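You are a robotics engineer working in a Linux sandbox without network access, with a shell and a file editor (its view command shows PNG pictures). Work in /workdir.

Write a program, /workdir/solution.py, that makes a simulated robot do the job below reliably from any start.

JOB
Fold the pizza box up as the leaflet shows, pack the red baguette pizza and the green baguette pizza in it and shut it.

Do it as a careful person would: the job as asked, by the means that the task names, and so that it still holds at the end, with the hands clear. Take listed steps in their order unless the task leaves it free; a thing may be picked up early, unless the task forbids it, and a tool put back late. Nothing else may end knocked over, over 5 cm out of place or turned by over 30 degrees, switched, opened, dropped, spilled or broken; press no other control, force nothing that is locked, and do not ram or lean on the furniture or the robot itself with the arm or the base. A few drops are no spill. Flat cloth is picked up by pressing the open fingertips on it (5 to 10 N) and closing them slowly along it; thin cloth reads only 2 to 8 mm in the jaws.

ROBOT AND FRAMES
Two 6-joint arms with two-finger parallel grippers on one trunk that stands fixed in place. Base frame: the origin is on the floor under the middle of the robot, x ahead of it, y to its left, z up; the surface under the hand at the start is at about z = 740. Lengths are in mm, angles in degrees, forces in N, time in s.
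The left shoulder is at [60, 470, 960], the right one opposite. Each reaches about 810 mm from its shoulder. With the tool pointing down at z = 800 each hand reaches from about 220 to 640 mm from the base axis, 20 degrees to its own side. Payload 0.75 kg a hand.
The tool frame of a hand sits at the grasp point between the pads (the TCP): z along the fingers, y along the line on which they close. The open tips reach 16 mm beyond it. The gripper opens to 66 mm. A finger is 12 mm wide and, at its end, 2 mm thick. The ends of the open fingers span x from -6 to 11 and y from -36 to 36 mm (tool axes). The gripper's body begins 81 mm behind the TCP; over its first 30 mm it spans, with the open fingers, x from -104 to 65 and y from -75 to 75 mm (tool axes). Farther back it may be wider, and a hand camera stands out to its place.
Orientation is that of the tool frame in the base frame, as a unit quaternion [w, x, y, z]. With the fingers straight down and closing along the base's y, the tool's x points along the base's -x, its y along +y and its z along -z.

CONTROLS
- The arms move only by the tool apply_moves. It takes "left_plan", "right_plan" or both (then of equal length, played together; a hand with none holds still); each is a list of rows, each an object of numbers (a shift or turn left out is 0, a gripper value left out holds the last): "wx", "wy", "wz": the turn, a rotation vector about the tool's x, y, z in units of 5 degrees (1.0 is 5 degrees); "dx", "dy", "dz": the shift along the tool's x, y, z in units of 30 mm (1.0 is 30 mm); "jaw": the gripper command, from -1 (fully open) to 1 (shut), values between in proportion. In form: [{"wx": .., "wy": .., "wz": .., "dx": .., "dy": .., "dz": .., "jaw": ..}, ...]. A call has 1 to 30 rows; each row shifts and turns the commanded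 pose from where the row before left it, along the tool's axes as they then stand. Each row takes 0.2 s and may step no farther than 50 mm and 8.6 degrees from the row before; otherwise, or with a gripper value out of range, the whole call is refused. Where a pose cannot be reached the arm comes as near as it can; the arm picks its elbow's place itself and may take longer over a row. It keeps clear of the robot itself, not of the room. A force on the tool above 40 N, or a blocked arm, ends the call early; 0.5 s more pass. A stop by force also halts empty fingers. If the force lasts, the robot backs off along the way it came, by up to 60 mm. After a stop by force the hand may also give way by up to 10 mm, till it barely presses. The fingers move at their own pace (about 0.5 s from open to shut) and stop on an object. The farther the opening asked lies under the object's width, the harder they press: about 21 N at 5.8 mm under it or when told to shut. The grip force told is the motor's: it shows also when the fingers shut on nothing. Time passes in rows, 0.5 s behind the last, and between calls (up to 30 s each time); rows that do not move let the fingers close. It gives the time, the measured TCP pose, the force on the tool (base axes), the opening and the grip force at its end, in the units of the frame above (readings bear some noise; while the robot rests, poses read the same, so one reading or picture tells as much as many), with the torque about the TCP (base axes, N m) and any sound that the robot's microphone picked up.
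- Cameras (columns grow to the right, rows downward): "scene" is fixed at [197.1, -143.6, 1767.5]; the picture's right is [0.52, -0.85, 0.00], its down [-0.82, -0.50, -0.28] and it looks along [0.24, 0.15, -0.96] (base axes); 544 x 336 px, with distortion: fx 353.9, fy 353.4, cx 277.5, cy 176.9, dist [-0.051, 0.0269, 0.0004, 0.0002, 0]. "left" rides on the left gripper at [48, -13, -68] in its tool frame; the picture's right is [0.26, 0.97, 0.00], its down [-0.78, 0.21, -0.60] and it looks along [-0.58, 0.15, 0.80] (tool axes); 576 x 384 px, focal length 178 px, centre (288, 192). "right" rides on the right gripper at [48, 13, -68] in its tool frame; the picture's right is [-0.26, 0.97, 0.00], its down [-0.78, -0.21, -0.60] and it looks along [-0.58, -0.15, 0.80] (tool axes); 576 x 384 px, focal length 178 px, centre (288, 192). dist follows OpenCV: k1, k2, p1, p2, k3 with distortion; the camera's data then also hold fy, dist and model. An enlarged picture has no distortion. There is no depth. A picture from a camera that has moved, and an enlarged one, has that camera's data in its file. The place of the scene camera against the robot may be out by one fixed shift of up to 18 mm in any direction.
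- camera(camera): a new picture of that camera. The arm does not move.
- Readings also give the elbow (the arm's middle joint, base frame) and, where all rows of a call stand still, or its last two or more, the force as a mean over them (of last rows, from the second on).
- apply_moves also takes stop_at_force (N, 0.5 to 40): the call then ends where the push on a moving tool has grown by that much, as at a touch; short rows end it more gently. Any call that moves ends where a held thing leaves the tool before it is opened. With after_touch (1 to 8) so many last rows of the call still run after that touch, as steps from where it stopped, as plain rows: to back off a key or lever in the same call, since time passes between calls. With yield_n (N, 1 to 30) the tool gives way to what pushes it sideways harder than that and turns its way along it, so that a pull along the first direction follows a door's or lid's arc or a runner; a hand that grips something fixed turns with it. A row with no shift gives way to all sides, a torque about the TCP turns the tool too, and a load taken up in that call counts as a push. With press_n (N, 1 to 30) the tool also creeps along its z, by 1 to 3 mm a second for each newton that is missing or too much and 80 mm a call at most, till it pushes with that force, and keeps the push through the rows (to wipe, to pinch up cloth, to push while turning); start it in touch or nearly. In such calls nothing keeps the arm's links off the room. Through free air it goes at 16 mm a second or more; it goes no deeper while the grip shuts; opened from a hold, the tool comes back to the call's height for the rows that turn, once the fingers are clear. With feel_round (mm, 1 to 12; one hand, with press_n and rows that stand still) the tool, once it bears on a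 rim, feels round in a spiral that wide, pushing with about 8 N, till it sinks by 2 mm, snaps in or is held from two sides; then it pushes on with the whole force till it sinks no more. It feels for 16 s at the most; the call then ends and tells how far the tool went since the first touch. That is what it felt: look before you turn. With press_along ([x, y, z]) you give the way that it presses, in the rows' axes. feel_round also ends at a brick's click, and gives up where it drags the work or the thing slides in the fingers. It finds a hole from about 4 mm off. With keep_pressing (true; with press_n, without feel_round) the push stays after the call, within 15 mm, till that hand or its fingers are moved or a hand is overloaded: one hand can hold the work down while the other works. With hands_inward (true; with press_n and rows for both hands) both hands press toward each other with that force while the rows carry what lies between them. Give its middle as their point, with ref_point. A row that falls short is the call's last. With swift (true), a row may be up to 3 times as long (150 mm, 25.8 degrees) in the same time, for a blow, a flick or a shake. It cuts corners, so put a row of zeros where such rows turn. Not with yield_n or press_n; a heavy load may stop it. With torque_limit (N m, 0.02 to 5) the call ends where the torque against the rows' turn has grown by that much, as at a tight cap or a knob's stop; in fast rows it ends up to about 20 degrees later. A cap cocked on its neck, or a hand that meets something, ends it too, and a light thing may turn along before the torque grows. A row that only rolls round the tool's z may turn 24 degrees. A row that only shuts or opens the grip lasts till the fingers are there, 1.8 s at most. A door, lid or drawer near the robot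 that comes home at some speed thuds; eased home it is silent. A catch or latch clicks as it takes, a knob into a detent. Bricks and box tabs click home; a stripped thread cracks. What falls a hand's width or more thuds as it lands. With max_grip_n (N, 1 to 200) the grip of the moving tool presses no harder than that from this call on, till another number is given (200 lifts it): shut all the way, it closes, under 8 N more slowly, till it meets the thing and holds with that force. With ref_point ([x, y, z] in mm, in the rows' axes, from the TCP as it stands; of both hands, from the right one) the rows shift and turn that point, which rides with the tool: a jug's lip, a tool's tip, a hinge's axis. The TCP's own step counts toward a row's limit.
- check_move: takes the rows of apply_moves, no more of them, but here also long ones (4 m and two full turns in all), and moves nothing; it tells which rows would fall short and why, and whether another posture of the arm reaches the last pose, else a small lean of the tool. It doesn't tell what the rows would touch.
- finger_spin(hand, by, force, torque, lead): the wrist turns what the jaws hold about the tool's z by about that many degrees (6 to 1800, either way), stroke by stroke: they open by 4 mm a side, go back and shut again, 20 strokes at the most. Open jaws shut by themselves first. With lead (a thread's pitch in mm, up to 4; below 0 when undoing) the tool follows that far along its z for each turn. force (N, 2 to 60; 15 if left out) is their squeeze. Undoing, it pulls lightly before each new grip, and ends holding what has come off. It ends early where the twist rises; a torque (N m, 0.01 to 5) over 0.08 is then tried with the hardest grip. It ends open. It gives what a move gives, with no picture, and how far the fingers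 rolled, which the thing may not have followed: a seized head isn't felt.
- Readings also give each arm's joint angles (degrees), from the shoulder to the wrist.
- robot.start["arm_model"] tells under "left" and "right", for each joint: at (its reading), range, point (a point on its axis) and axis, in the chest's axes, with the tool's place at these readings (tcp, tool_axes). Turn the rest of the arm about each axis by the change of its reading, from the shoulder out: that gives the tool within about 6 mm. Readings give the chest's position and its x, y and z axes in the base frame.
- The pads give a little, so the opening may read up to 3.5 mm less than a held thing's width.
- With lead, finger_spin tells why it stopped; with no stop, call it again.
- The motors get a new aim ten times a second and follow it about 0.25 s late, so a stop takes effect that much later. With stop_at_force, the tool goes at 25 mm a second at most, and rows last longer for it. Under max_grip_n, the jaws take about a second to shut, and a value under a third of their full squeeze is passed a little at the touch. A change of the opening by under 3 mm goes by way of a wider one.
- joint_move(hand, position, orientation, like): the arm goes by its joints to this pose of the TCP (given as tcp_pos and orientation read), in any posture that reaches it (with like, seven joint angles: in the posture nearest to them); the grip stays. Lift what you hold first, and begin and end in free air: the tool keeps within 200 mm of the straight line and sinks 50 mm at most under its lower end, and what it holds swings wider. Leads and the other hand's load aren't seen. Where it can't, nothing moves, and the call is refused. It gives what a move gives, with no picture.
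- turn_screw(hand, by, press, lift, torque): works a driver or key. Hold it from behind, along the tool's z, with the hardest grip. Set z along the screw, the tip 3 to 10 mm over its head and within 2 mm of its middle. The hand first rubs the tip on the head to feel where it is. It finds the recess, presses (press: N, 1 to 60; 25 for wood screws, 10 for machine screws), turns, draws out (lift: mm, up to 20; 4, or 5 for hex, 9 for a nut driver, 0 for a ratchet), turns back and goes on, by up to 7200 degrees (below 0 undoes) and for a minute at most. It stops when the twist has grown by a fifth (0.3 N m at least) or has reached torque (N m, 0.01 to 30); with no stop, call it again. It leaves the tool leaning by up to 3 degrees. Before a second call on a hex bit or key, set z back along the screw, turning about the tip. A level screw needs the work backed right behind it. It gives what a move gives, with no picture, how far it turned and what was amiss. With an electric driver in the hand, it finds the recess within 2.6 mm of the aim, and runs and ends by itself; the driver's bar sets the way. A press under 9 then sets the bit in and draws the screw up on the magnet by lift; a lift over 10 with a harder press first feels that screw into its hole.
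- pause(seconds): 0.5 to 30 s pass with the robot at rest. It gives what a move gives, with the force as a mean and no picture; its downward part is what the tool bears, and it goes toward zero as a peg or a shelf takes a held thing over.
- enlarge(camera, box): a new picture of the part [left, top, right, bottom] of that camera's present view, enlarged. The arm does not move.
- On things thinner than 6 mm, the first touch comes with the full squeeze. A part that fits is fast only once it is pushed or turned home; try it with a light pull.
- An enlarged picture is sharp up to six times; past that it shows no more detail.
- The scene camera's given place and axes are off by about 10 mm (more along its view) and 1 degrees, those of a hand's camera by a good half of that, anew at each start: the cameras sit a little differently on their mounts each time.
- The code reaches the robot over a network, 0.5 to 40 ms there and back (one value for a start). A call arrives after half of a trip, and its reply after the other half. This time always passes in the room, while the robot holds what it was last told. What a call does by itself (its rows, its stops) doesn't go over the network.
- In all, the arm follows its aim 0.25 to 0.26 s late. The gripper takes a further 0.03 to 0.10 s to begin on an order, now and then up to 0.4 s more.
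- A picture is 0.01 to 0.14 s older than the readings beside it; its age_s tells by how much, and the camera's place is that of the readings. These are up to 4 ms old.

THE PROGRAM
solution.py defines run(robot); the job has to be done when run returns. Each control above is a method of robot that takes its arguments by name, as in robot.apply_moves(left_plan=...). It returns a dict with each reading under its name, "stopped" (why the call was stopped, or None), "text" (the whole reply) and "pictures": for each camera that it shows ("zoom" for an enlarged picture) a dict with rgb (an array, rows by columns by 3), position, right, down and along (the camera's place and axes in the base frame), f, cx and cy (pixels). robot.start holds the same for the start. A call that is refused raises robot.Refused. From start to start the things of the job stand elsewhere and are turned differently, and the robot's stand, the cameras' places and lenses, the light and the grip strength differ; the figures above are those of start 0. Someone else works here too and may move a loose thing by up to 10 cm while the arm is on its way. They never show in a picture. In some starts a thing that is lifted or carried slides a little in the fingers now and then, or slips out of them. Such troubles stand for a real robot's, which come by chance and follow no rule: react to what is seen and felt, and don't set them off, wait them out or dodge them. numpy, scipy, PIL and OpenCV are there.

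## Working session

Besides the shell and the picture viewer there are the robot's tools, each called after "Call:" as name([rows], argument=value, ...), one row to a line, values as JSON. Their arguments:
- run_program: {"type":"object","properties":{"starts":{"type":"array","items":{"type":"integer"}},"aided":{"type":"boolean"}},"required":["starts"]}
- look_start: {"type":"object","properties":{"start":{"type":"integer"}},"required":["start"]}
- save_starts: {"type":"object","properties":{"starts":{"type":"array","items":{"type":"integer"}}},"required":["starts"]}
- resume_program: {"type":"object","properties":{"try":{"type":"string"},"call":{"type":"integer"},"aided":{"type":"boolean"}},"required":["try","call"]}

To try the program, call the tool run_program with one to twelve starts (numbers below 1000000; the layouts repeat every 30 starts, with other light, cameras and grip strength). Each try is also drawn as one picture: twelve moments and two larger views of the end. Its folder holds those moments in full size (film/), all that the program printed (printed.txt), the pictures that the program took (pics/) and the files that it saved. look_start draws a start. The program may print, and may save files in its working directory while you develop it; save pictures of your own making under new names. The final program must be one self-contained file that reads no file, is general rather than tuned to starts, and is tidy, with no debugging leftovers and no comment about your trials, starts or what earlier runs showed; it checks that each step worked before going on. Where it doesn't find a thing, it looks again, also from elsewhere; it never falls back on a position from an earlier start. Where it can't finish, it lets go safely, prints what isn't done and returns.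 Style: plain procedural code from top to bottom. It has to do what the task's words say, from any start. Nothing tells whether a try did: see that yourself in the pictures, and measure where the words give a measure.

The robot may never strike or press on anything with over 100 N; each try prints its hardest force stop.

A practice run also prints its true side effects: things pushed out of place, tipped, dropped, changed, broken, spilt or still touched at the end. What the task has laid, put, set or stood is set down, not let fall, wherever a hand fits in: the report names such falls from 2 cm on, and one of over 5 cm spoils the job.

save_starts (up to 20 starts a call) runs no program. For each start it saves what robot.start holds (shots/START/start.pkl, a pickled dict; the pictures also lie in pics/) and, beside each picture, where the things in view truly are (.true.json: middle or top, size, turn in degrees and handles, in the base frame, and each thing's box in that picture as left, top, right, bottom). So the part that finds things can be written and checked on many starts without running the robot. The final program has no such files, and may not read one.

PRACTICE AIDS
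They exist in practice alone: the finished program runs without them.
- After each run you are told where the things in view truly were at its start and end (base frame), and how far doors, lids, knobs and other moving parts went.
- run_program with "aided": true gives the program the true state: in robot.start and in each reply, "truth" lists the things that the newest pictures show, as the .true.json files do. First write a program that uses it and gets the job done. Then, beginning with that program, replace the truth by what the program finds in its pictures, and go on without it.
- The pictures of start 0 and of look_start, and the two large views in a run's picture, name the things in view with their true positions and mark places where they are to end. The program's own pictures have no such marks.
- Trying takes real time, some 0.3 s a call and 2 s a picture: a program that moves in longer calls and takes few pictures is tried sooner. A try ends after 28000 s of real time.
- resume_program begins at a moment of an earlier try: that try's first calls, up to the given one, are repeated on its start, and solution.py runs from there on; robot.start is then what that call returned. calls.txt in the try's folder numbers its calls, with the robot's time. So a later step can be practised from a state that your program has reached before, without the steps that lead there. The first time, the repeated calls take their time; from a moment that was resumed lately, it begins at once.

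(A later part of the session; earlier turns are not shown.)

```bash
cd /workdir; cat w/steps.py
```

```text
# ---------------------------------------------------------------- working with force

def settle_on(h, pose, way_in):
    """Comes to a pose in free air from a short way off, and corrects what the soft arm lacks."""
    move(h, moved(pose, way_in))
    trim(h)
    move(h, pose, rows=2)
    trim(h)


def bear(h, *steps, **options):
    """Goes through steps of (pose, opening, push, rows), then learns how far the push was out."""
    a, way = ARM[h], None
    for pose, opening, push, rows in steps:
        way = line(h, pose, opening, push + a['extra'], rows, way)
    go(**{h: way}, **options)
    a['extra'] = np.clip(a['extra'] + 0.7 * (push + force(h)), -12, 12)


def follow(each=1, most=22, rows=2, **steps):
    """Takes hands through steps of (pose, opening, push), making up for the arms' lag after every few."""
    for i in range(0, max(map(len, steps.values())), each):
        ways = dict.fromkeys(steps)
        for h in steps:
            for pose, opening, push in steps[h][i:i + each]:
                ways[h] = line(h, pose, opening, push, rows, ways[h])
        go(**ways)
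        for h in steps:
            a = ARM[h]
            a['bias'] = np.clip(a['bias'] + 0.6 * (a['q'] - a['offset'] - motor_joints(h)), -3, 3)
            watch(h)
            if np.linalg.norm(force(h) + a['push']) > most:
                raise Trouble(f'the {h} hand is caught')


def watch(h, tag=''):
    pass


def dwell(seconds):
    note(S['robot'].pause(seconds=seconds))


def relax(h):
    """Takes all push off the hand."""
    ARM[h]['extra'] = np.zeros(3)
    shift(h, UP * 2, push=np.zeros(3), rows=2)


def withdraw():
    """Lets go, and draws the hands that are low down back along their fingers. A hand that pins the box goes last."""
    for h in sorted(HANDS, key=lambda h: -S['reply'][h + '_opening']):
        if wanted(h)[0][2] < TABLE + 260 and not parked(h):
            try:
                relax(h)
                move(h, wanted(h), opening=66 * (S['reply'][h + '_opening'] > 1), rows=3, max_grip_n=200)
                shift(h, UP * 10 - wanted(h)[1][:, 2] * 45, rows=4)
                shift(h, UP * 30)
            except (Trouble, S['robot'].Refused) as trouble:
                print(trouble)


def join_in(h, hover, opening, tip=(1.5, 0, 16)):
    """Brings a hand over its work."""
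    ARM[h]['tip'] = vec(*tip)
    S['tried'].append(hover)
    travel(h, hover, opening)


def approach(*how):
    """Brings the first hand of a step over the box, and makes sure that the box is still where it was."""
    join_in(*how)
    check_unmoved()


def holding_options(h):
    for u, v in product((-50, 0, 50), (-60, -20, 20, 60)):
        for lean, heading in [(0, 0)] + list(product((20, 35, 48), range(30, 181, 30))):
            for roll in (0, 90, 180, 270):
                R = rot_z(-SIGN[h] * heading) @ rot_y(lean) @ axes(-UP, rot_z(roll)[:, 1])
                pose = placed((box_point(u, v, CARD), np.eye(3)), np.zeros(3), R)
                yield h, lean / 25 + np.hypot(u, v) / 100, [(moved(pose, -R[:, 2] * 45), 0), (pose, 0)], None


def choose_pair(options, moving, touched=(), also=np.zeros((0, 4))):
    """Picks one of a hand's options, and a place out of its way where the other hand pins the base to the table."""
    holders, best = {}, None
    for work in islice(ranked(options, moving, touched), 24):
        if best and best[0] >= work[0]:
            break
        h = other(work[1][0])
        holders[h], entries = tee(holders.get(h) or ranked(holding_options(h)))
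        for hold in entries:
            if best and best[0] >= min(work[0], hold[0]):
                break
            apart = gap(hold[2][-len(balls_now(h)):], np.r_[work[2], also])
            total = min(work[0], hold[0], apart / 3)
            if apart > 8 and (best is None or total > best[0]):
                best = total, work, hold
    if best is None:
        raise Trouble(f'the hands cannot both get at the {moving[0]}')
    return best


def hold_base(hold):
    _, (h, _, (_, (pose, _)), _), _, hover = hold
    approach(h, hover, 0)
    settle_on(h, moved(pose, UP * 4), -pose[1][:, 2] * 8)
    bear(h, (pose, None, -UP * 2, 2), (pose, None, -UP * 12, 2))
    bear(h, (pose, None, -UP * 22, 2))
    bear(h, (pose, None, -UP * 22, 1))
    watch(h, 'holds')


def stop_holding(h):
    relax(h)
    shift(h, UP * 6 - wanted(h)[1][:, 2] * 45)


# ---------------------------------------------------------------- creasing with one hand
# One finger pins the card behind the crease. The other grips the panel's cut edge, and the hand rolls back.

LENGTH = {'side': 53.2, 'wing': 45.6, 'flap': 45.5, 'wall': 51.5}
LEVEL = -2.4        # the roll at which one fingertip is on the card and the other on the table


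def straddle(spot, roll, span, opening, up=0):
    """The pose with the fingers on either side of a panel's span, rolled about the inner fingertip."""
    frame, lean, flip = spot
    point = vec((span - opening) / 2 - 2.2, 0, CARD / 2 + up)
    return placed(frame, point, jaws_along_x(roll, lean, flip), -flip * (opening / 2 + 2.2))


def pinch(frame, lean, flip, roll, out):
    return placed(frame, rot_y(-roll) @ vec(0, 0, out), jaws_along_x(roll, lean, flip))


def spring_back(angle):
    """Where a crease comes to rest after being held at an angle for some seconds."""
    return float(np.interp(angle, (10, 24, 58, 180), (0, 6.5, 32, 106.5)))


def length_of(name):
    return LENGTH[name.split()[-1]]


def spots_on(name, spots, leans=(0, -15, 15, -28, 28)):
    """Both hands, and frames along a crease, each with the leans and flips that a hand may take there."""
    for h, along, lean, flip in product(HANDS, spots, leans, (1, -1)):
        yield h, abs(lean) / 6 + abs(along) / 40, (ride(crease_frame(name), (vec(0, along, 0), np.eye(3))), lean, flip)


def span_of(name):
    return length_of(name) * cos(S['fold'][name])


def plan_lift(name):
    options, span = [], span_of(name)
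    rolls = (24,) if name in FRONT else (48, 41, 34) if S['fold'][name] >= 4 else (22,)
    for (h, cost, spot), roll in product(spots_on(name, (0, -20, 20, -40, 40)), rolls):
        last = straddle(spot, roll, span, span - 4)
        plan = [(straddle(spot, LEVEL, span, 64, up), 64) for up in (60, 0)] + [(last, span - 4), (moved(last, UP * 40), 64)]
        if carried(spot[0], (length_of(name) + 6, 0, 0))[0] > S['edge'] + 12:
            options.append((h, cost + (rolls[0] - roll) / 4, plan, (spot, roll)))
    return choose(options, family(name))


def level_out(h, pose, out, push):
    """Rolls the hand till the outer fingertip bears on the table too. Gives that roll."""
    for roll in LEVEL + 0.3 - 0.55 * np.arange(5):
        bear(h, (pose(roll), None, push, 2))
        lever = (torque(h) @ np.cross(out, UP) - 16 * force(h) @ out) / max(force(h)[2], 5)
        watch(h, f'level {roll:.1f} {lever:.0f}')
        if lever > -15:
            break
    return roll


def lift(chosen, name):
    """Grips a panel between its crease and its edge, rolls it up and holds it, so that it only partly springs back."""
    _, (h, _, _, (spot, roll)), _, hover = chosen
    rest, span, out, firm = S['fold'][name], span_of(name), spot[0][1][:, 0], ARM[h]['firmness']
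    pose = lambda roll: straddle(spot, roll, span, S['reply'][h + '_opening'])
    wide, start = min(65.5, span + 12), LEVEL + (0.3 if rest < 4 else 1.2)
    push = -UP * (20 + 3 * out @ unit(spot[0][0] - shoulder(h))) - out * 4
    approach(h, hover, wide, (1.5, -spot[2] * 27, 16))
    settle_on(h, moved(pose(start), UP * 3), UP * 5)
    bear(h, (pose(start), None, -UP * 2, 2), (pose(start), None, -UP * 13, 2))
    watch(h, f'landed {spot[1:]} {roll} {firm:.1f}')
    if rest < 4:    # the outer finger has to meet the edge just over the table
        start = level_out(h, pose, out, push) - 0.1
    # The inner finger slides lightly over the crease, and only then is pressed down so that it catches in it.
    order = span - 3.5 - min(9.5, 16 / firm)
    bear(h, *[(pose(start), opening, -UP * 7, rows) for opening, rows in ((None, 2), ((wide + span - 3) / 2, 2), (span - 3, 4))])
    watch(h, 'light')
    bear(h, (pose(start), None, push, 3), (pose(start), order, push, 5))
    watch(h, 'grip')
    gripped = lambda: S['reply'][h + '_finger_force'] > 3 or rest >= 15
    if not gripped():
        raise Trouble(f'the {name} slid under the fingers')
    for angle in np.linspace(0, roll, int(roll / 13) + 2)[1:]:
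        felt, tighter = S['reply'][h + '_finger_force'], None
        if felt < 15 - 2 * firm and order > span - 15:
            tighter = order = order - 3.2
            felt += 3 * firm
        bear(h, (pose(angle), tighter, -out * 0.25 * felt - UP * np.clip(0.7 * felt + 6.5, 15, 26), 4))
        watch(h, angle)
        if not gripped():
            S['fold'][name] = max(rest, spring_back(rest + angle - 6)) + 1.2
            raise Trouble(f'the {name} slipped from the fingers')
    dwell(5)
    S['fold'][name] = spring_back(rest + roll + 3)
    relax(h)
    shift(h, UP * 14, opening=65.5, rows=2)
    shift(h, UP * 40)


# ---------------------------------------------------------------- holding a standing panel

def fork(spot, name, angle, depth):
    """The pose and the opening that have one finger at a leaning panel's edge and the other on its inner face."""
    opening = depth * abs(cos(angle)) / sin(angle) + 3
    point = vec(length_of(name) * cos(angle) - depth * cos(angle) / sin(angle) / 2, 0, length_of(name) * sin(angle) - depth)
    return placed(spot[0], point, jaws_along_x(0, *spot[1:])), opening


def depth_of(name, most=25):
    return min(most, length_of(name) * sin(S['fold'][name]) - 3)


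def grab_plan(spot, name, most=25):
    pose = fork(spot, name, S['fold'][name], depth_of(name, most))[0]
    return [(moved(pose, UP * 50), 66), (pose, 66), (pinch(*spot, 0, length_of(name) - most), 0)]


def grab(h, spot, name, hover, come=approach, most=25):
    """Closes the fingers on a panel, which stands it upright. Gives the fingertips' height on it."""
    rest, depth = S['fold'][name], depth_of(name, most)
    pose, opening = fork(spot, name, rest, depth)
    come(h, hover, min(66, opening + 28))
    settle_on(h, pose, UP * (depth + 8))
    push = lambda angle: -UP * np.interp(angle, (30, 70), (8, 3))    # keeps the box from sliding away under the inner finger
    way = line(h, pose, None, push(rest), 2)
    for opening in np.arange(opening - 4, 4, -6):
        angle = np.degrees(np.arctan2(depth, opening - 3))
        way = line(h, fork(spot, name, angle, depth + (angle - rest) / 25)[0], opening, push(angle), 2, way)
    out = length_of(name) - depth - (90 - rest) / 30
    go(**{h: line(h, pinch(*spot, 0, out), 0, push(90), 4, way)})
    watch(h, 'shut')
    if S['reply'][h + '_opening'] > 3.6:    # a grip that has stalled only goes on after it has been eased
        move(h, wanted(h), opening=S['reply'][h + '_opening'] + 3)
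        move(h, wanted(h), opening=0, rows=3)
        watch(h, 'shut')
    if not 1 < S['reply'][h + '_opening'] < 10:
        raise Trouble(f'the fingers did not shut on the {name}')
    return out + np.clip(true_pose(h)[0][2] - wanted(h)[0][2], -6, 6)


def let_go(h, name, outward):
    aside = outward * max(0, length_of(name) * cos(S['fold'][name]) - 26)
    shift(h, aside, opening=66, push=np.zeros(3), rows=4)
    shift(h, UP * 55)


def plan_bend(name, angle):
    return choose([(h, cost, grab_plan(spot, name) + [(pinch(*spot, min(angle - 90, 48), 25), 0)], spot)
                   for h, cost, spot in spots_on(name, (0, -20, 20, -40, 40))], family(name))


def bend(chosen, name, angle):
    """Holds a panel folded over to the angle, so that it springs back only part of the way."""
    _, (h, _, _, spot), _, hover = chosen
    out = grab(h, spot, name, hover)
    top = min(angle - 90, np.degrees(np.arctan2(out + 85, 76)))
    for part in (0.5, 0.9, 1) if top else ():
        move(h, pinch(*spot, top * (part - 0.2), out), pinch(*spot, top * part, out), push=-UP * 5)
        trim(h) if part < 1 else dwell(8)
        watch(h, f'roll {top * part:.0f}')
        if S['reply'][h + '_opening'] < 1:
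            raise Trouble(f'the {name} slipped from the fingers')
    move(h, pinch(*spot, top / 2, out), pinch(*spot, 0, out))
    S['set'][name] = S['fold'][name] = max(S['set'].get(name, 0), spring_back(90 + top))
    let_go(h, name, spot[0][1][:, 0])


def overfold_pose(spot, name, angle, out):
    """The hand rolls only part of the way. Beyond that, the outer fingertip presses on the panel's back."""
    half = CARD / 2 + (length_of(name) - out) * np.tan(np.radians(angle - 132)) / 2
    return placed(spot[0], rot_y(-angle) @ vec(out, 0, -CARD / 2), jaws_along_x(42, *spot[1:]), spot[2] * half)


def plan_overfold(name, angle):
    return choose([(h, cost, grab_plan(spot, name, 10) + [(overfold_pose(spot, name, angle, length_of(name) - 10), 6)], spot)
                   for h, cost, spot in spots_on(name, (0, -20, 20, -40, 40))], family(name))


def overfold(chosen, name, angle):
    """Takes a creased panel by its edge and presses it well over, so that it stands upright afterwards."""
    _, (h, _, _, spot), _, hover = chosen
    out, push = grab(h, spot, name, hover, most=10), spot[0][1] @ vec(-0.3, 0, -1) * (18 if name in SIDES else 13)
    for roll in (21, 42):
        move(h, pinch(*spot, roll, out), push=-UP * roll / 4, rows=4)
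        trim(h)
        watch(h, roll)
    path = [(138, None, 0.6), (145, None, 0.8), (angle - 2, 5, 1)] + [(angle, None, 1)] * 6
    follow(rows=3, most=17, **{h: [(overfold_pose(spot, name, a, out), opening, push * part) for a, opening, part in path]})
    ARM[h]['bias'] = np.zeros(6)
    move(h, overfold_pose(spot, name, 135, out), push=-UP * 3, rows=3)
    move(h, pinch(*spot, 22, out), pinch(*spot, 0, out), push=np.zeros(3), rows=3)
    S['set'][name] = S['fold'][name] = spring_back(angle)
    S['fold'].update(dict.fromkeys(family(name)[1:], -20))
    let_go(h, name, np.zeros(3))


def plan_drag(goal):
    options = []
    for name in SIDES:
        for h, cost, spot in spots_on(name, (0, -40, 40)) if S['fold'][name] > 50 else ():
            plan = grab_plan(spot, name)
            there = ride(goal, ride(inverse(S['box']), plan[-1][0]))
            options.append((h, cost, plan + [(there, 0), (moved(there, UP * 55), 66)], (spot, name)))
    return choose(options, list(PANELS))


def drag(chosen, goal):
    """Takes the box by a standing side and slides it to a new place."""
    _, (h, _, _, (spot, name)), _, hover = chosen
    there = ride(goal, ride(inverse(S['box']), pinch(*spot, 0, grab(h, spot, name, hover))))
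    size = max(np.linalg.norm(there[0] - wanted(h)[0]) / 10, np.linalg.norm(turn_of(wanted(h)[1].T @ there[1])) / 2)
    move(h, moved(wanted(h), UP * 3), moved(there, UP * 3), rows=2 + int(size / 2))
    trim(h)
    move(h, there, rows=2)
    S['box'] = goal
    let_go(h, name, np.zeros(3))


# ---------------------------------------------------------------- ears

def ear_steps(name, lean, slant, flip):
< truncated lines 342-418 >
... 2), opening, frame[1] @ np.minimum(R[:, 2], UP) * push))
    return steps


def round_wall(frame, lean, flip, opening, height=11):
    """The pose with the fingertips low on the double wall and the outer finger against its front."""
    return placed(frame, vec(CARD / 2, 0, height), jaws_along_x(-2, lean, flip), flip * opening / 2)


def front_spots(alongs=(0, -18, 18)):
    for h, along, lean, flip in product(HANDS, alongs, (0, -15, 15, -30, 30), (1, -1)):
        yield h, abs(lean) / 10 + abs(along) / 15, (ride(crease_frame('front wall'), (vec(0, along, 0), np.eye(3))), lean, flip)


def plan_front():
    options = []
    for h, cost, spot in front_spots():
        steps = raising_steps(*spot)
        options.append((h, cost, [(moved(steps[0][0], UP * 60), 66)] + [step[:2] for step in steps[::3]], steps))
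    return choose_pair(options, FRONT, FRONT_EARS, panel_balls(FRONT, {'front wall': 96}))


def raise_front(chosen):
    _, (_, (h, _, _, steps), _, hover), hold = chosen
    hold_base(hold)
    join_in(h, hover, 66)
    settle_on(h, moved(steps[0][0], UP * 3), UP * 8)
    follow(2, **{h: steps[:-4]})
    dwell(4)
    follow(4, **{h: steps[-4:]})
    S['fold']['front wall'] = 50
    stop_holding(other(h))


def seating_options(h):
    for u, lean, heading, flip in product((-76, -55, 55, 76), (15, 30, 42), range(0, 360, 45), (1, -1)):
        pose = placed(S['box'], vec(u, -91.5, 57), rot_z(heading) @ rot_y(lean) @ rot_z(-heading) @ jaws_along_x(0, 0, flip))
        yield h, lean / 12, [(moved(pose, UP * 25 - pose[1][:, 2] * 15), 0), (pose, 0)], pose


def plan_wall_at(along):
    options = []
    for h, cost, spot in front_spots([along]):
        steps = wall_steps(*spot)
        plan = [(moved(steps[0][0], box_dir(0, -30, 25)), 66)] + [step[:2] for step in steps[::2]] + [(round_wall(*spot, 12), 12)]
        options.append((h, cost, plan, (steps, spot)))
    merit, work, hold = choose_pair(options, FRONT, FRONT_EARS, panel_balls(FRONT, dict(zip(FRONT, (91, 74, 11)))))
    squeezing = work[2][-len(balls_now(work[1][0])):]
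    for seat in ranked(seating_options(hold[1][0]), FRONT, also=squeezing + (0, 0, 0, 8)):
        return min(merit, seat[0] + 3), work, hold, seat
    raise Trouble('no room')


def plan_wall():
    """Chooses how one hand folds the wall, and how the other holds the base and then presses the wall's top."""
    found = []
    for along in (18, -18, 0):
        with suppress(Trouble):
            found.append(plan_wall_at(along))
            if found[-1][0] >= AMPLE:
                break
    if not found:
        raise Trouble('the hands cannot both get at the front wall')
    return max(found, key=lambda entry: entry[0])


def fold_wall(chosen):
    """Folds the wall top over and the inner wall down, and squeezes the double wall."""
    _, (_, (h, _, _, (steps, spot)), _, hover), hold, seat = chosen
    hold_base(hold)
    join_in(h, hover, steps[0][1])
    settle_on(h, steps[0][0], box_dir(0, -10, 0))
    S['fold'].update({name: max(S['fold'][name] + 2, angle) for name, angle in zip(FRONT, (50, 38, 12))})
    follow(**{h: steps[1:-4]})
    dwell(5)
    watch(h, 'held')
    follow(**{h: steps[-4:]})
    S['fold'].update(zip(FRONT, (52, 46, 60)))
    height = 11
    for k in until(lambda: S['reply'][h + '_opening'] < 9.5, 9, 'the inner wall does not go down'):
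        opening = S['reply'][h + '_opening']
        if k:    # a grip that has stalled only goes on after it has been eased
            height = np.clip(height + 0.6 * (12 - in_box(tip_now(h))[2]), 6, 16)
            move(h, round_wall(*spot, opening, height), opening=opening + 1)
        move(h, round_wall(*spot, max(10, opening - 10), height), opening=0, push=np.zeros(3), rows=10)
        watch(h, 'shut')
    S['fold'].update(zip(FRONT + SIDES + FRONT_EARS, (90, 80, 100, 89, 89, 90, 90)))
    seat_tabs(seat, h, round_wall(*spot, 9, height))
    move(h, wanted(h), opening=30, push=np.zeros(3), rows=3)
    shift(h, UP * 70, rows=5)


def seat_tabs(seat, squeezer, planned):
    """While one hand holds the double wall loosely, the other presses on its top till the tabs click into their slots."""
    _, (h, _, ((above, _), _), pose), _, hover = seat
    move(squeezer, planned, opening=7.5, push=-UP * 4, rows=4)
    watch(squeezer, 'eased')
    stop_holding(h)
    join_in(h, hover, 0)
    pose = moved(pose, box_dir(0, (in_box(true_pose(squeezer)[0]) - in_box(planned[0]))[1], 0))
    settle_on(h, moved(pose, UP * 5), UP * 6)
    for opening in (6, 8.5, 4, 7, None):
        for push in (4, 13, 21, 26):
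            bear(h, (pose, None, -UP * push, 2))
            watch(h, push)
        dwell(6)
        watch(h, 'held')
        if S['clicks'] >= 2 or opening is None:
            break
        bear(h, (pose, None, -UP * 3, 3))
        for opening in (0, opening):
            move(squeezer, planned, opening=opening, rows=5)
    relax(h)
    move(h, above)


# ---------------------------------------------------------------- the lid

LID = family('back wall')
LID_PATH = [(0, 0, 90), (8, 6, 78), (20, 12, 66), (35, 15, 58), (50, 16, 52)]
UPRIGHT_PATH = [  # the two folds, how far out on the lid the fingers push, their slant and their push
    (28, 6, 168, 48, 0), (42, 9, 168, 44, 1), (56, 12, 168, 40, 2), (70, 14, 168, 35, 2), (82, 16, 168, 35, 2),
    (91, 20, 160, 35, 2)]
RETURN_PATH = [(91, 20, 160, 35, 2), (68, 12, 168, 35, 0), (42, 4, 172, 40, 0), (24, 0, 200, 40, 0)]


def lid_at(wall, lid, flap=None):
    return dict(zip(BACK, (wall, lid, S['fold']['flap'] if flap is None else flap)))


def lid_poses(spot, out):
    """Where a hand that pinches the flap has to be while it swings the back wall and the lid up."""
    hold = ride(inverse(panel_pose('flap', {'flap': 90})), pinch(*spot, 0, out))
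    return [ride(panel_pose('flap', lid_at(*folds)), hold) for folds in LID_PATH]


def plan_lid_lift():
    options = [(h, cost, grab_plan(spot, 'flap') + [(pose, 0) for pose in lid_poses(spot, 19)[1:]], spot)
               for h, cost, spot in spots_on('flap', (0, -25, 25))]
    return choose_pair(options, LID, also=panel_balls(LID, lid_at(50, 16)))


def lift_lid(chosen):
    """Lifts the lid off the table by its flap, so far that a finger gets under it afterwards."""
    _, (_, (h, _, _, spot), _, hover), hold = chosen
    hold_base(hold)
    poses = lid_poses(spot, grab(h, spot, 'flap', hover, join_in))
    follow(2, **{h: [(pose, None, np.zeros(3)) for pose in poses[1:] + poses[-1:]]})
    dwell(5)
    watch(h, 'held')
    move(h, poses[-2], poses[-3])
    move(h, poses[-3], opening=60, rows=3)
    shift(h, -poses[-3][1][:, 2] * 50)
    S['fold'].update(lid_at(25, 3))
    stop_holding(other(h))


def lid_pushing_options(then):
    """From behind, the shut fingers push the lid upright, and then along a further path."""
    now = S['fold']['back wall']
    path = [(now - 12, 0, 168, 48, 0)] + [row for row in UPRIGHT_PATH if row[0] > min(now, 80)] + then
    for h, along, lean, flip in product(HANDS, (0, -25, 25), (0, -15, 15, -30, 30), (1, -1)):
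        frame, steps = ride(crease_frame('back wall'), (vec(0, along, 0), np.eye(3))), []
        for wall, lid, out, slant, push in path:
            R = rot_y(-wall - max(lid, min(S['fold']['lid'], 55)))
            point = rot_y(-wall) @ vec(53.2, 0, 0) + R @ vec(out, 0, -1.4)
            steps.append((placed(frame, point, jaws_along_x(-slant, lean, flip), -flip), 0, frame[1] @ R[:, 2] * push))
        plan = [(moved(steps[0][0], frame[1] @ vec(40, 0, 15)), 0)] + [step[:2] for step in steps[::2]]
        yield h, abs(lean) / 10 + abs(along) / 15, plan, steps


def plan_lid():
    return choose_pair(lid_pushing_options(RETURN_PATH), LID, also=panel_balls(LID, lid_at(91, 20)))


def raise_lid(chosen):
    _, (_, (h, _, _, steps), _, hover), hold = chosen
    hold_base(hold)
    join_in(h, hover, 0)
    move(h, steps[0][0])
    follow(2, **{h: steps[1:-3]})
    dwell(8)
    watch(h, 'held')
    follow(3, **{h: steps[-3:]})
    S['fold'].update(lid_at(40, 8))
    stop_holding(other(h))


SHUT_PATH = [(91, 25, 130, 35, 3), (91, 35, 112, 35, 3), (91, 45, 100, 35, 4), (90, 55, 93, 35, 4), (90, 65, 88, 35, 4),
             (90, 65, 88, 35, 4), (90, 66, 88, 35, 4), (90, 67, 88, 35, 5), (90, 71, 87, 35, 6), (90, 75, 86, 35, 7),
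             (90, 79, 85, 35, 8), (90, 82, 85, 35, 8), (90, 85, 85, 35, 8), (90, 90, 85, 35, 9)]
TUCK_PATH = [  # the fingertips' place before and over the front wall, their slant and their push
    (34, 86, 28, 0), (10, 85, 28, 0), (-5, 80, 30, 2), (-18, 75, 34, 3), (-17, 68, 38, 3), (-16, 63, 40, 3),
    (-15, 61, 42, 3), (-14, 61, 42, 3), (20, 70, 42, 0), (30, 80, 42, 0)]


def plan_shutting():
    """Chooses how one hand lowers the lid, and how the other holds the front wall and then tucks the flap in."""
    lower, clamps, tucks = choose(lid_pushing_options(SHUT_PATH), LID), [], []
    for h, cost, (frame, lean, flip) in front_spots((0, -25, 25)):
        if h != lower[1][0]:
            pose = placed(frame, vec(-3.3, 0, 20), jaws_along_x(0, lean, flip))
            clamps.append((h, cost, [(moved(pose, UP * 55), 28), (pose, 28)], pose))
            steps = [(placed(frame, vec(x, 0, z), jaws_along_x(-slant, lean, flip), -flip * 2.2), 0, -frame[1][:, 0] * push)
                     for x, z, slant, push in TUCK_PATH]
            tucks.append((h, cost, [(moved(steps[0][0], box_dir(0, -20, 0)), 0)] + [step[:2] for step in steps], steps))
    clamp, tuck = choose(clamps, FRONT), choose(tucks, LID)
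    return min(lower[0], clamp[0], tuck[0]), lower, clamp, tuck


def shut_lid(chosen):
    (_, (h, _, _, steps), _, hover), (_, (g, _, _, clamp), _, over), (_, (_, _, _, tuck), _, ready) = chosen[1:]
    approach(g, over, 28)
    settle_on(g, clamp, UP * 45)
    move(g, clamp, opening=12, rows=2)
    move(g, clamp, opening=0, rows=4, push=-UP * 3)
    watch(g, 'clamps')
    join_in(h, hover, 0)
    move(h, steps[0][0])
    follow(2, **{h: steps[1:-13]})
    move(g, wanted(g), opening=24, push=np.zeros(3), rows=2)
    shift(g, UP * 45)
    shift(g, box_dir(0, -60, 0), opening=0)
    go(**{g: swing(g, ready)})
    settle_on(g, tuck[0][0], box_dir(0, -8, 0))
    follow(**{h: steps[-13:-9]})
    follow(**{h: steps[-9:] + steps[-1:], g: tuck[1:]})
    S['fold'].update(lid_at(90, 92, 87), **dict.fromkeys(WINGS, 88))
    dwell(15)
    watch(h, 'held')
    relax(h)
    shift(h, -wanted(h)[1][:, 2] * 50)
    watch(h, 'off')


# ---------------------------------------------------------------- the pizzas
# A pizza's frame lies in the middle of its underside, with x across it and y along it.

PLACES = [(vec(s * 31, 4, CARD), rot_z(0)) for s in (1, -1)] + [(vec(0, 4 + s * 31, CARD), rot_z(90)) for s in (1, -1)]


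def fits_in(place):
    """Whether a pizza at this place in the box lies flat and leaves room for the wings, the flap and the other pizza."""
    u, v, z = carried(place, [(x, y, 0) for x, y in product((-12, 12), (-70, 70))]).T
    apart = [cdist(carried(place, PIZZA), carried(packed, PIZZA)).min() for packed in S['packed'].values()]
    return np.abs(u).max() < 81 and v.min() > -77 and v.max() < 90 and z.max() < 9 and min(apart, default=99) > 24


def carrying_ways(name, place):
    options = []
    for h, lean, roll, flip, about in product(HANDS, (0, -12, 12, -24, 24, -36, 36), (0, -8, 8), (1, -1), (0, 180)):
        take, put = (placed(frame, vec(0, 7 * np.tan(np.radians(lean)), 3 + abs(roll) / 2), jaws_along_x(roll, lean, flip))
                     for frame in (S['pizzas'][name], ride(S['box'], (place[0], place[1] @ rot_z(about)))))
        plan = [(moved(take, UP * 80), 62), (take, 62), (moved(take, UP * 72), 43), (moved(put, UP * 82), 43), (put, 54)]
        options.append((h, abs(lean) / 10 + abs(roll), plan, None))
    return ranked(options, touched=['pizzas'])


def plan_pack(name):
    """Chooses a free place in the box that leaves one within reach for the other pizza."""
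    found = []
    for k, place in enumerate(PLACES):
        for entry in islice(carrying_ways(name, place) if fits_in(place) else (), 1):
            after = [next(carrying_ways(n, PLACES[k ^ 1]), [-2])[0] for n in S['pizzas'] if n != name]
            found.append((min([entry[0]] + after), *entry[1:]))
    if not found:
        raise Trouble(f'no hand can carry the {name} pizza into the box')
    return max(found, key=lambda entry: entry[0])


def inspect_pizza(h, name):
    """Looks at a pizza from two places over it, which also tells how high it lies."""
    here, pics = wanted(h), []
    for aside in (60, 0):
        move(h, moved(here, unit((shoulder(h) - here[0]) * (1, 1, 0)) * aside))
        pics.append(picture(h))
    spot = lambda pizza, reach: spot_pizza(pics[1], name, pizza[0], reach, 1, numbers_of(pizza)[2] + np.arange(-15, 16))
    first, pizza = spot(S['pizzas'][name], 30)
    if first < 0.2:
        raise Trouble(f'the {name} pizza is not where it should be')
    strip = lambda pic, z: sample(pic, pic['light'], carried(pizza, level_grid(UP * (TOPPING + z - pizza[0][2]), 60, 1)[48:73]))
    z = min(np.arange(TABLE - 4, TABLE + 45), key=lambda z: np.nanstd(strip(pics[0], z) - strip(pics[1], z)))
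    S['z'] = z
    levels = [TABLE + CARD] if np.abs(in_box(pizza[0])).max() < 90 else [TABLE + BOARD, TABLE]
    level = next((level for level in levels if abs(level - z) < 8), z)
    match, pizza = spot((vec(*pizza[0][:2], level), pizza[1]), 14)
    if match < 0.25:
        raise Trouble(f'the {name} pizza is not where it should be')
    S['match'] = match
    S['pizzas'][name] = pizza


def holds_pizza(h):
    return 34 < S['reply'][h + '_opening'] < 48


def set_down(h, pose):
    move(h, moved(pose, UP * 12), rows=5, carrying=True)
    trim(h)
    for push in (2, 6):
        bear(h, (pose, None, -UP * push, 3))
        watch(h, 'set')
    move(h, pose, opening=54, push=np.zeros(3), rows=3, max_grip_n=200)
    ARM[h]['extra'] = np.zeros(3)
    shift(h, UP * 85, rows=4)


def pack(chosen, name):
    _, (h, _, plan, _), _, hover = chosen
    take, _, over, put = (pose for pose, _ in plan[1:])
    grip = ride(inverse(S['pizzas'][name]), take)
    join_in(h, hover, 66)
    inspect_pizza(h, name)
    take = ride(S['pizzas'][name], grip)
    settle_on(h, moved(take, UP * 22), UP * 10)
    move(h, take, opening=62, rows=3)
    watch(h, 'down')
    move(h, take, opening=0, rows=8, max_grip_n=12)
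    watch(h, 'grip')
    if not holds_pizza(h):
        raise Trouble(f'the fingers missed the {name} pizza')
    put = moved(put, put[1] @ ((true_pose(h)[0] - take[0]) @ take[1] * (1, 0, 1)))
    try:
        move(h, moved(take, UP * 10), moved(take, UP * 72), rows=3, carrying=True)
        move(h, over, rows=8, carrying=True)
        trim(h)
        check_unmoved()
    except Trouble:
        if holds_pizza(h):
            move(h, moved(take, UP * 72), rows=8, carrying=True)
            set_down(h, take)
        raise
    set_down(h, put)
    S['pizzas'][name] = ride(put, inverse(grip))
```

```bash
cd /workdir; sed -n 338,420p w/steps.py; cat w/job.py
```

```text
# ---------------------------------------------------------------- ears

def ear_steps(name, lean, slant, flip):
    """The outer fingertip sweeps the ear round, low down, so that the side hardly gives way. The last step leads back."""
    side = PANELS[name][0]
    out, inward = box_dir(*PANELS[name][2], 0), -box_dir(*PANELS[side][2], 0)
    tool = axes(-(UP * cos(slant) + inward * sin(slant)) * cos(lean) - out * sin(lean),
                (inward * cos(slant) - UP * sin(slant)) * flip)
    corner = box_point(PANELS[side][1][0], PANELS[name][1][1], 17), np.eye(3)
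    first, last = S['fold'][name] - 32, (120 if name in FRONT_EARS else 135) + 12 * (S['fold'][name] > 30)
    return [(placed(corner, 44 * (out * cos(a) + inward * sin(a)), tool, -flip * 31), 62,
             (inward * cos(a) - out * sin(a)) * 3 * (a > first + 20))
            for a in [*np.linspace(first, last, 2 * int((last - first) / 38) + 3), 70]]


def plan_ear(name):
    options = []
    for h, lean, slant, flip in product(HANDS, (10, 22, 32, 42), (-14, -7, 0, 7), (1, -1)):
        steps = ear_steps(name, lean, slant, flip)
        plan = [(moved(steps[0][0], UP * 55), 62)] + [step[:2] for step in steps[::2] + steps[-1:]]
        options.append((h, abs(lean - 25) / 10 + abs(slant + 11) / 4, plan + [(moved(steps[-1][0], UP * 65), 62)], steps))
    return choose_pair(options, [name], [PANELS[name][0]])


def fold_ear(chosen, name):
    _, (_, (h, _, _, steps), _, hover), hold = chosen
    hold_base(hold)
    join_in(h, hover, 62)
    settle_on(h, steps[0][0], UP * 45)
    follow(2, **{h: steps[1:-1]})
    dwell(6)
    watch(h, 'held')
    move(h, steps[-3][0], steps[-1][0], moved(steps[-1][0], UP * 65), push=np.zeros(3), rows=3)
    S['fold'].update({name: 85, PANELS[name][0]: min(S['fold'][PANELS[name][0]] - 2, 82)})
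    stop_holding(other(h))


# ---------------------------------------------------------------- the front wall

FRONT_PATH = [  # the three folds, the place pushed, the hand's slant, its push, and the outer finger's place
    (42, 0, 4, 36, 32, 0, 140), (56, 2, 6, 32, 32, 1, 140), (70, 3, 8, 26, 32, 2, 140), (83, 4, 8, 21, 32, 3, 140),
    (91, 16, 10, 19, 32, 7, 140), (91, 34, 10, 19, 32, 8, 140), (91, 54, 10, 19, 32, 8, 140), (91, 74, 11, 21, 30, 8, 20),
    (91, 92, 14, 25, 25, 7, 6), (91, 97, 28, 31, 18, 7, 3), (91, 97, 44, 36, 10, 7, 2), (91, 97, 57, 40, 4, 8, 2),
    (91, 97, 63, 42, 2, 8, 2)]


def raising_steps(frame, lean, flip):
    """The outer finger slides under the lifted edge, swings the front wall up and lets it sink back."""
    pose = lambda x, z: placed(frame, vec(x, 0, z), jaws_along_x(-38, lean, flip), flip * 35)
    steps = [(pose(x, -1.5), 66, -frame[1][:, 0] * push - UP * 2) for x, push in ((122, 0), (108, 0), (98, 2))]
    for a in range(8, 100, 11):
        steps.append((pose(90 * cos(a), 90 * sin(a)), 66, frame[1] @ vec(-sin(a), 0, cos(a)) * min(4.5, a / 6)))
    return steps + [(pose(r * cos(a), r * sin(a)), 66, np.zeros(3)) for a, r in ((75, 90), (58, 90), (42, 90), (28, 150))]


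def wall_doubled():
    """The front wall only stays upright with its inner wall down."""
    return S['fold']['front wall'] > 75


def wall_steps(frame, lean, flip):
    """The inner finger pushes the panels up, over and down. The outer one stays in front of the wall.

    If the panels already form a hook, the jaws slide over it and the outer finger stands the wall up."""
    pose = lambda point, slant, y: placed(frame, point, jaws_along_x(-slant, lean, flip), flip * y)
    now, steps = vec(*[S['fold'][name] for name in FRONT]), []
    hooked = now[1] + now[2] > 75
    if wall_doubled():
        return [(pose(vec(10, 0, z), 2, 15), 30, np.zeros(3)) for z in (75, 55, 40, 26, 14)]
    for wall in np.linspace(min(now[0], 88) - 16, 91, 5) if hooked else ():
        R = rot_y(-wall)
        steps.append((pose(R @ vec(33, 0, -CARD / 2), min(122 - wall, 66), 30), 60, frame[1] @ R[:, 2] * 5 * (wall > now[0])))
    for *fold, out, slant, push, ahead in FRONT_PATH:
        if hooked and fold[1] + fold[2] < now[1] + now[2]:
            continue
        wall, top, inner = fold[0], *(np.maximum(fold[1:], now[1:]) if fold[1] < 74 else fold[1:])
        R = rot_y(-wall - top - inner)
        point = rot_y(-wall) @ vec(53.5, 0, 0) + rot_y(-wall - top) @ vec(6.6, 0, 0) + R @ vec(out, 0, -2)
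        opening = 66 if ahead > 66 else min(66, (ahead - point[0]) / cos(slant))
        steps.append((pose(point, slant, -opening / 2), opening, frame[1] @ np.minimum(R[:, 2], UP) * push))
    return steps



# ---------------------------------------------------------------- the job

HANDY = vec(400, 100, 0)    # the place of the box that suits both arms best


def remoteness(box):
    return np.linalg.norm((numbers_of(box) - HANDY) * (1, 1, 2)) / 25


STATIONS = sorted(map(box_pose, product(range(355, 476, 15), range(55, 281, 15), range(-30, 31, 10))), key=remoteness)


def worth_of(box, plan, details):
    """How well a step could be done with the box at a place."""
    here, S['box'] = S['box'], box
    try:
        return min(plan(*details)[0], AMPLE) - remoteness(box)
    except Trouble:
        return -99
    finally:
        S['box'] = here


def free_stations():
    """The places to which the box can slide without touching anything or leaving the table."""
    dots = in_box(box_dots())
    things = np.r_[S['things'], low_things()]
    tree = cKDTree(things[:, :3])

    def clearance(box):
        points = carried(box, dots)
        distance, k = tree.query(points, distance_upper_bound=60)
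        return min((distance - np.r_[things[:, 3], 0][k]).min(), points[:, 0].min() - 175)

    present = clearance(S['box'])
    for box in STATIONS:
        if carried(box, DOTS['base'])[:, 0].min() > S['edge'] + 3 and clearance(box) > 12:
            far = np.linalg.norm((numbers_of(box) - box_numbers()) * (1, 1, 5))
            if all(clearance(between(S['box'], box, d / far)) > min(8, present - 1 + d / 10) for d in np.arange(12, far, 12)):
                yield box


def make_room(plan, details):
    """Slides the box to a place where a step can be done clearly better, if there is one."""
    best, goal = worth_of(S['box'], plan, details) + 2.5, None
    if best >= AMPLE or max(S['fold'][name] for name in SIDES) < 50:
        return
    survey(picture('scene'))
    for k, box in enumerate(free_stations()):
        if best >= AMPLE - remoteness(box) or k > (12 if best > -50 else 150):
            break
        worth = worth_of(box, plan, details)
        if worth > best and worth_of(S['box'], plan_drag, [box]) > -99:
            best, goal = worth, box
    if goal:
        attempt(plan_drag, drag, goal)


def attempt(plan, step, *details):
    """Does a step, gets clear if it fails, and looks at what came of it. Tells whether it went through."""
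    before, tried = dict(S['fold']), len(S['tried'])
    try:
        step(plan(*details), *details)
    except (Trouble, S['robot'].Refused) as trouble:
        print(trouble)
        withdraw()
        look(before, 4, [name for name in PANELS if name in details[:1] and before[name] >= 4])
        return False
    del S['tried'][tried:]
    look(before, 20)
    return True


def perform(plan, step, *details):
    make_room(plan, details)
    return attempt(plan, step, *details)


def crease(name, angle, enough):
    """Folds a panel over till it stays at enough of an angle by itself."""
    needed = 29    # how high it has to stand for the fingers to close on it
    for _ in until(lambda: S['fold'][name] >= enough, 12, f'the {name} does not stay folded'):
        rest = S['fold'][name]
        if rest < needed:
            perform(plan_lift, lift, name)
        elif not perform(plan_bend, bend, name, angle):
            needed = min(45, rest + 3)


def stand_up(name, angle, enough):
    """Presses a creased panel well over, a little farther each time, till it stands upright by itself."""
    upright = lambda less: S['set'].get(name, 0) > 87 and S['fold'][name] > enough - less
    for more in (0, 2, 4, 6):
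        if not upright(more):
            crease(name, 110, 50)
            perform(plan_overfold, overfold, name, angle + more)
    if not upright(8):
        raise Trouble(f'the {name} does not stand upright')


def fold_sides():
    for name in sorted(SIDES, key=lambda name: -worth_of(S['box'], plan_lift, [name])):
        crease(name, 110, 52)
    for name in SIDES:
        stand_up(name, 152, 72)


def fold_ears():
    for name in EARS:
        for _ in until(lambda: S['fold'][name] > 68, 4, f'the {name} does not stay folded'):
            crease(PANELS[name][0], 90, 58)
            perform(plan_ear, fold_ear, name)


def fold_front():
    for _ in until(lambda: S['fold']['front wall'] > 30, 6, 'the front wall does not stay up'):
        perform(plan_lift, lift, 'inner wall')
        if S['fold']['inner wall'] > 1.5:
            perform(plan_front, raise_front)
    for _ in until(lambda: wall_doubled() and S['clicks'] >= 2, 6, 'the front wall does not lock'):
        for name in () if wall_doubled() else SIDES:    # they sag, and the wall only closes over the ears of upright sides
            perform(plan_bend, bend, name, 90)
        perform(plan_wall, fold_wall)
    S['fold'].update(dict.fromkeys(FRONT, 90))
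    S['fixed'] = FRONT


def fold_lid():
    """The wings and the flap are creased while the table still backs the lid. Then the lid goes up."""
    for name in WINGS:
        stand_up(name, 155, 88)
    crease('flap', 108, 54)
    for _ in until(lambda: S['fold']['back wall'] > 32, 5, 'the lid does not stay up'):
        if S['fold']['back wall'] < 16:
            perform(plan_lid_lift, lift_lid)
        else:
            perform(plan_lid, raise_lid)


def all_packed():
    """Looks for the pizzas, and notes those that lie well in the box."""
    S['packed'] = {}
    for name in PIZZAS:
        find_pizza(name)
    for name in PIZZAS:
        place = ride(inverse(S['box']), S['pizzas'][name])
        if fits_in(place):
            S['packed'][name] = place
            del S['pizzas'][name]
    return not S['pizzas']


def pack_pizzas():
    for _ in until(all_packed, 10, 'the pizzas do not lie in the box'):
        perform(plan_pack, pack, next(name for name in PIZZAS if name in S['pizzas']))


def shut_box():
    shut = lambda: S['fold']['back wall'] > 80 and S['fold']['back wall'] + S['fold']['lid'] > 174
    for _ in until(shut, 3, 'the lid does not stay shut'):
        perform(plan_shutting, shut_lid)


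STAGES = [('find the blank', calibrate), ('fold the sides up', fold_sides), ('fold the ears in', fold_ears),
          ('fold and lock the front wall', fold_front), ('fold the lid', fold_lid), ('pack the pizzas', pack_pizzas),
          ('shut the box', shut_box)]


def run(robot):
    done = 0
    try:
        begin(robot)
        for _, stage in STAGES:
            stage()
            done += 1
        print('The box is folded, packed and shut.')
    except (Trouble, robot.Refused) as trouble:
        withdraw()
        print(f"{trouble}. Not done: {', '.join(words for words, _ in STAGES[done:])}.")
```

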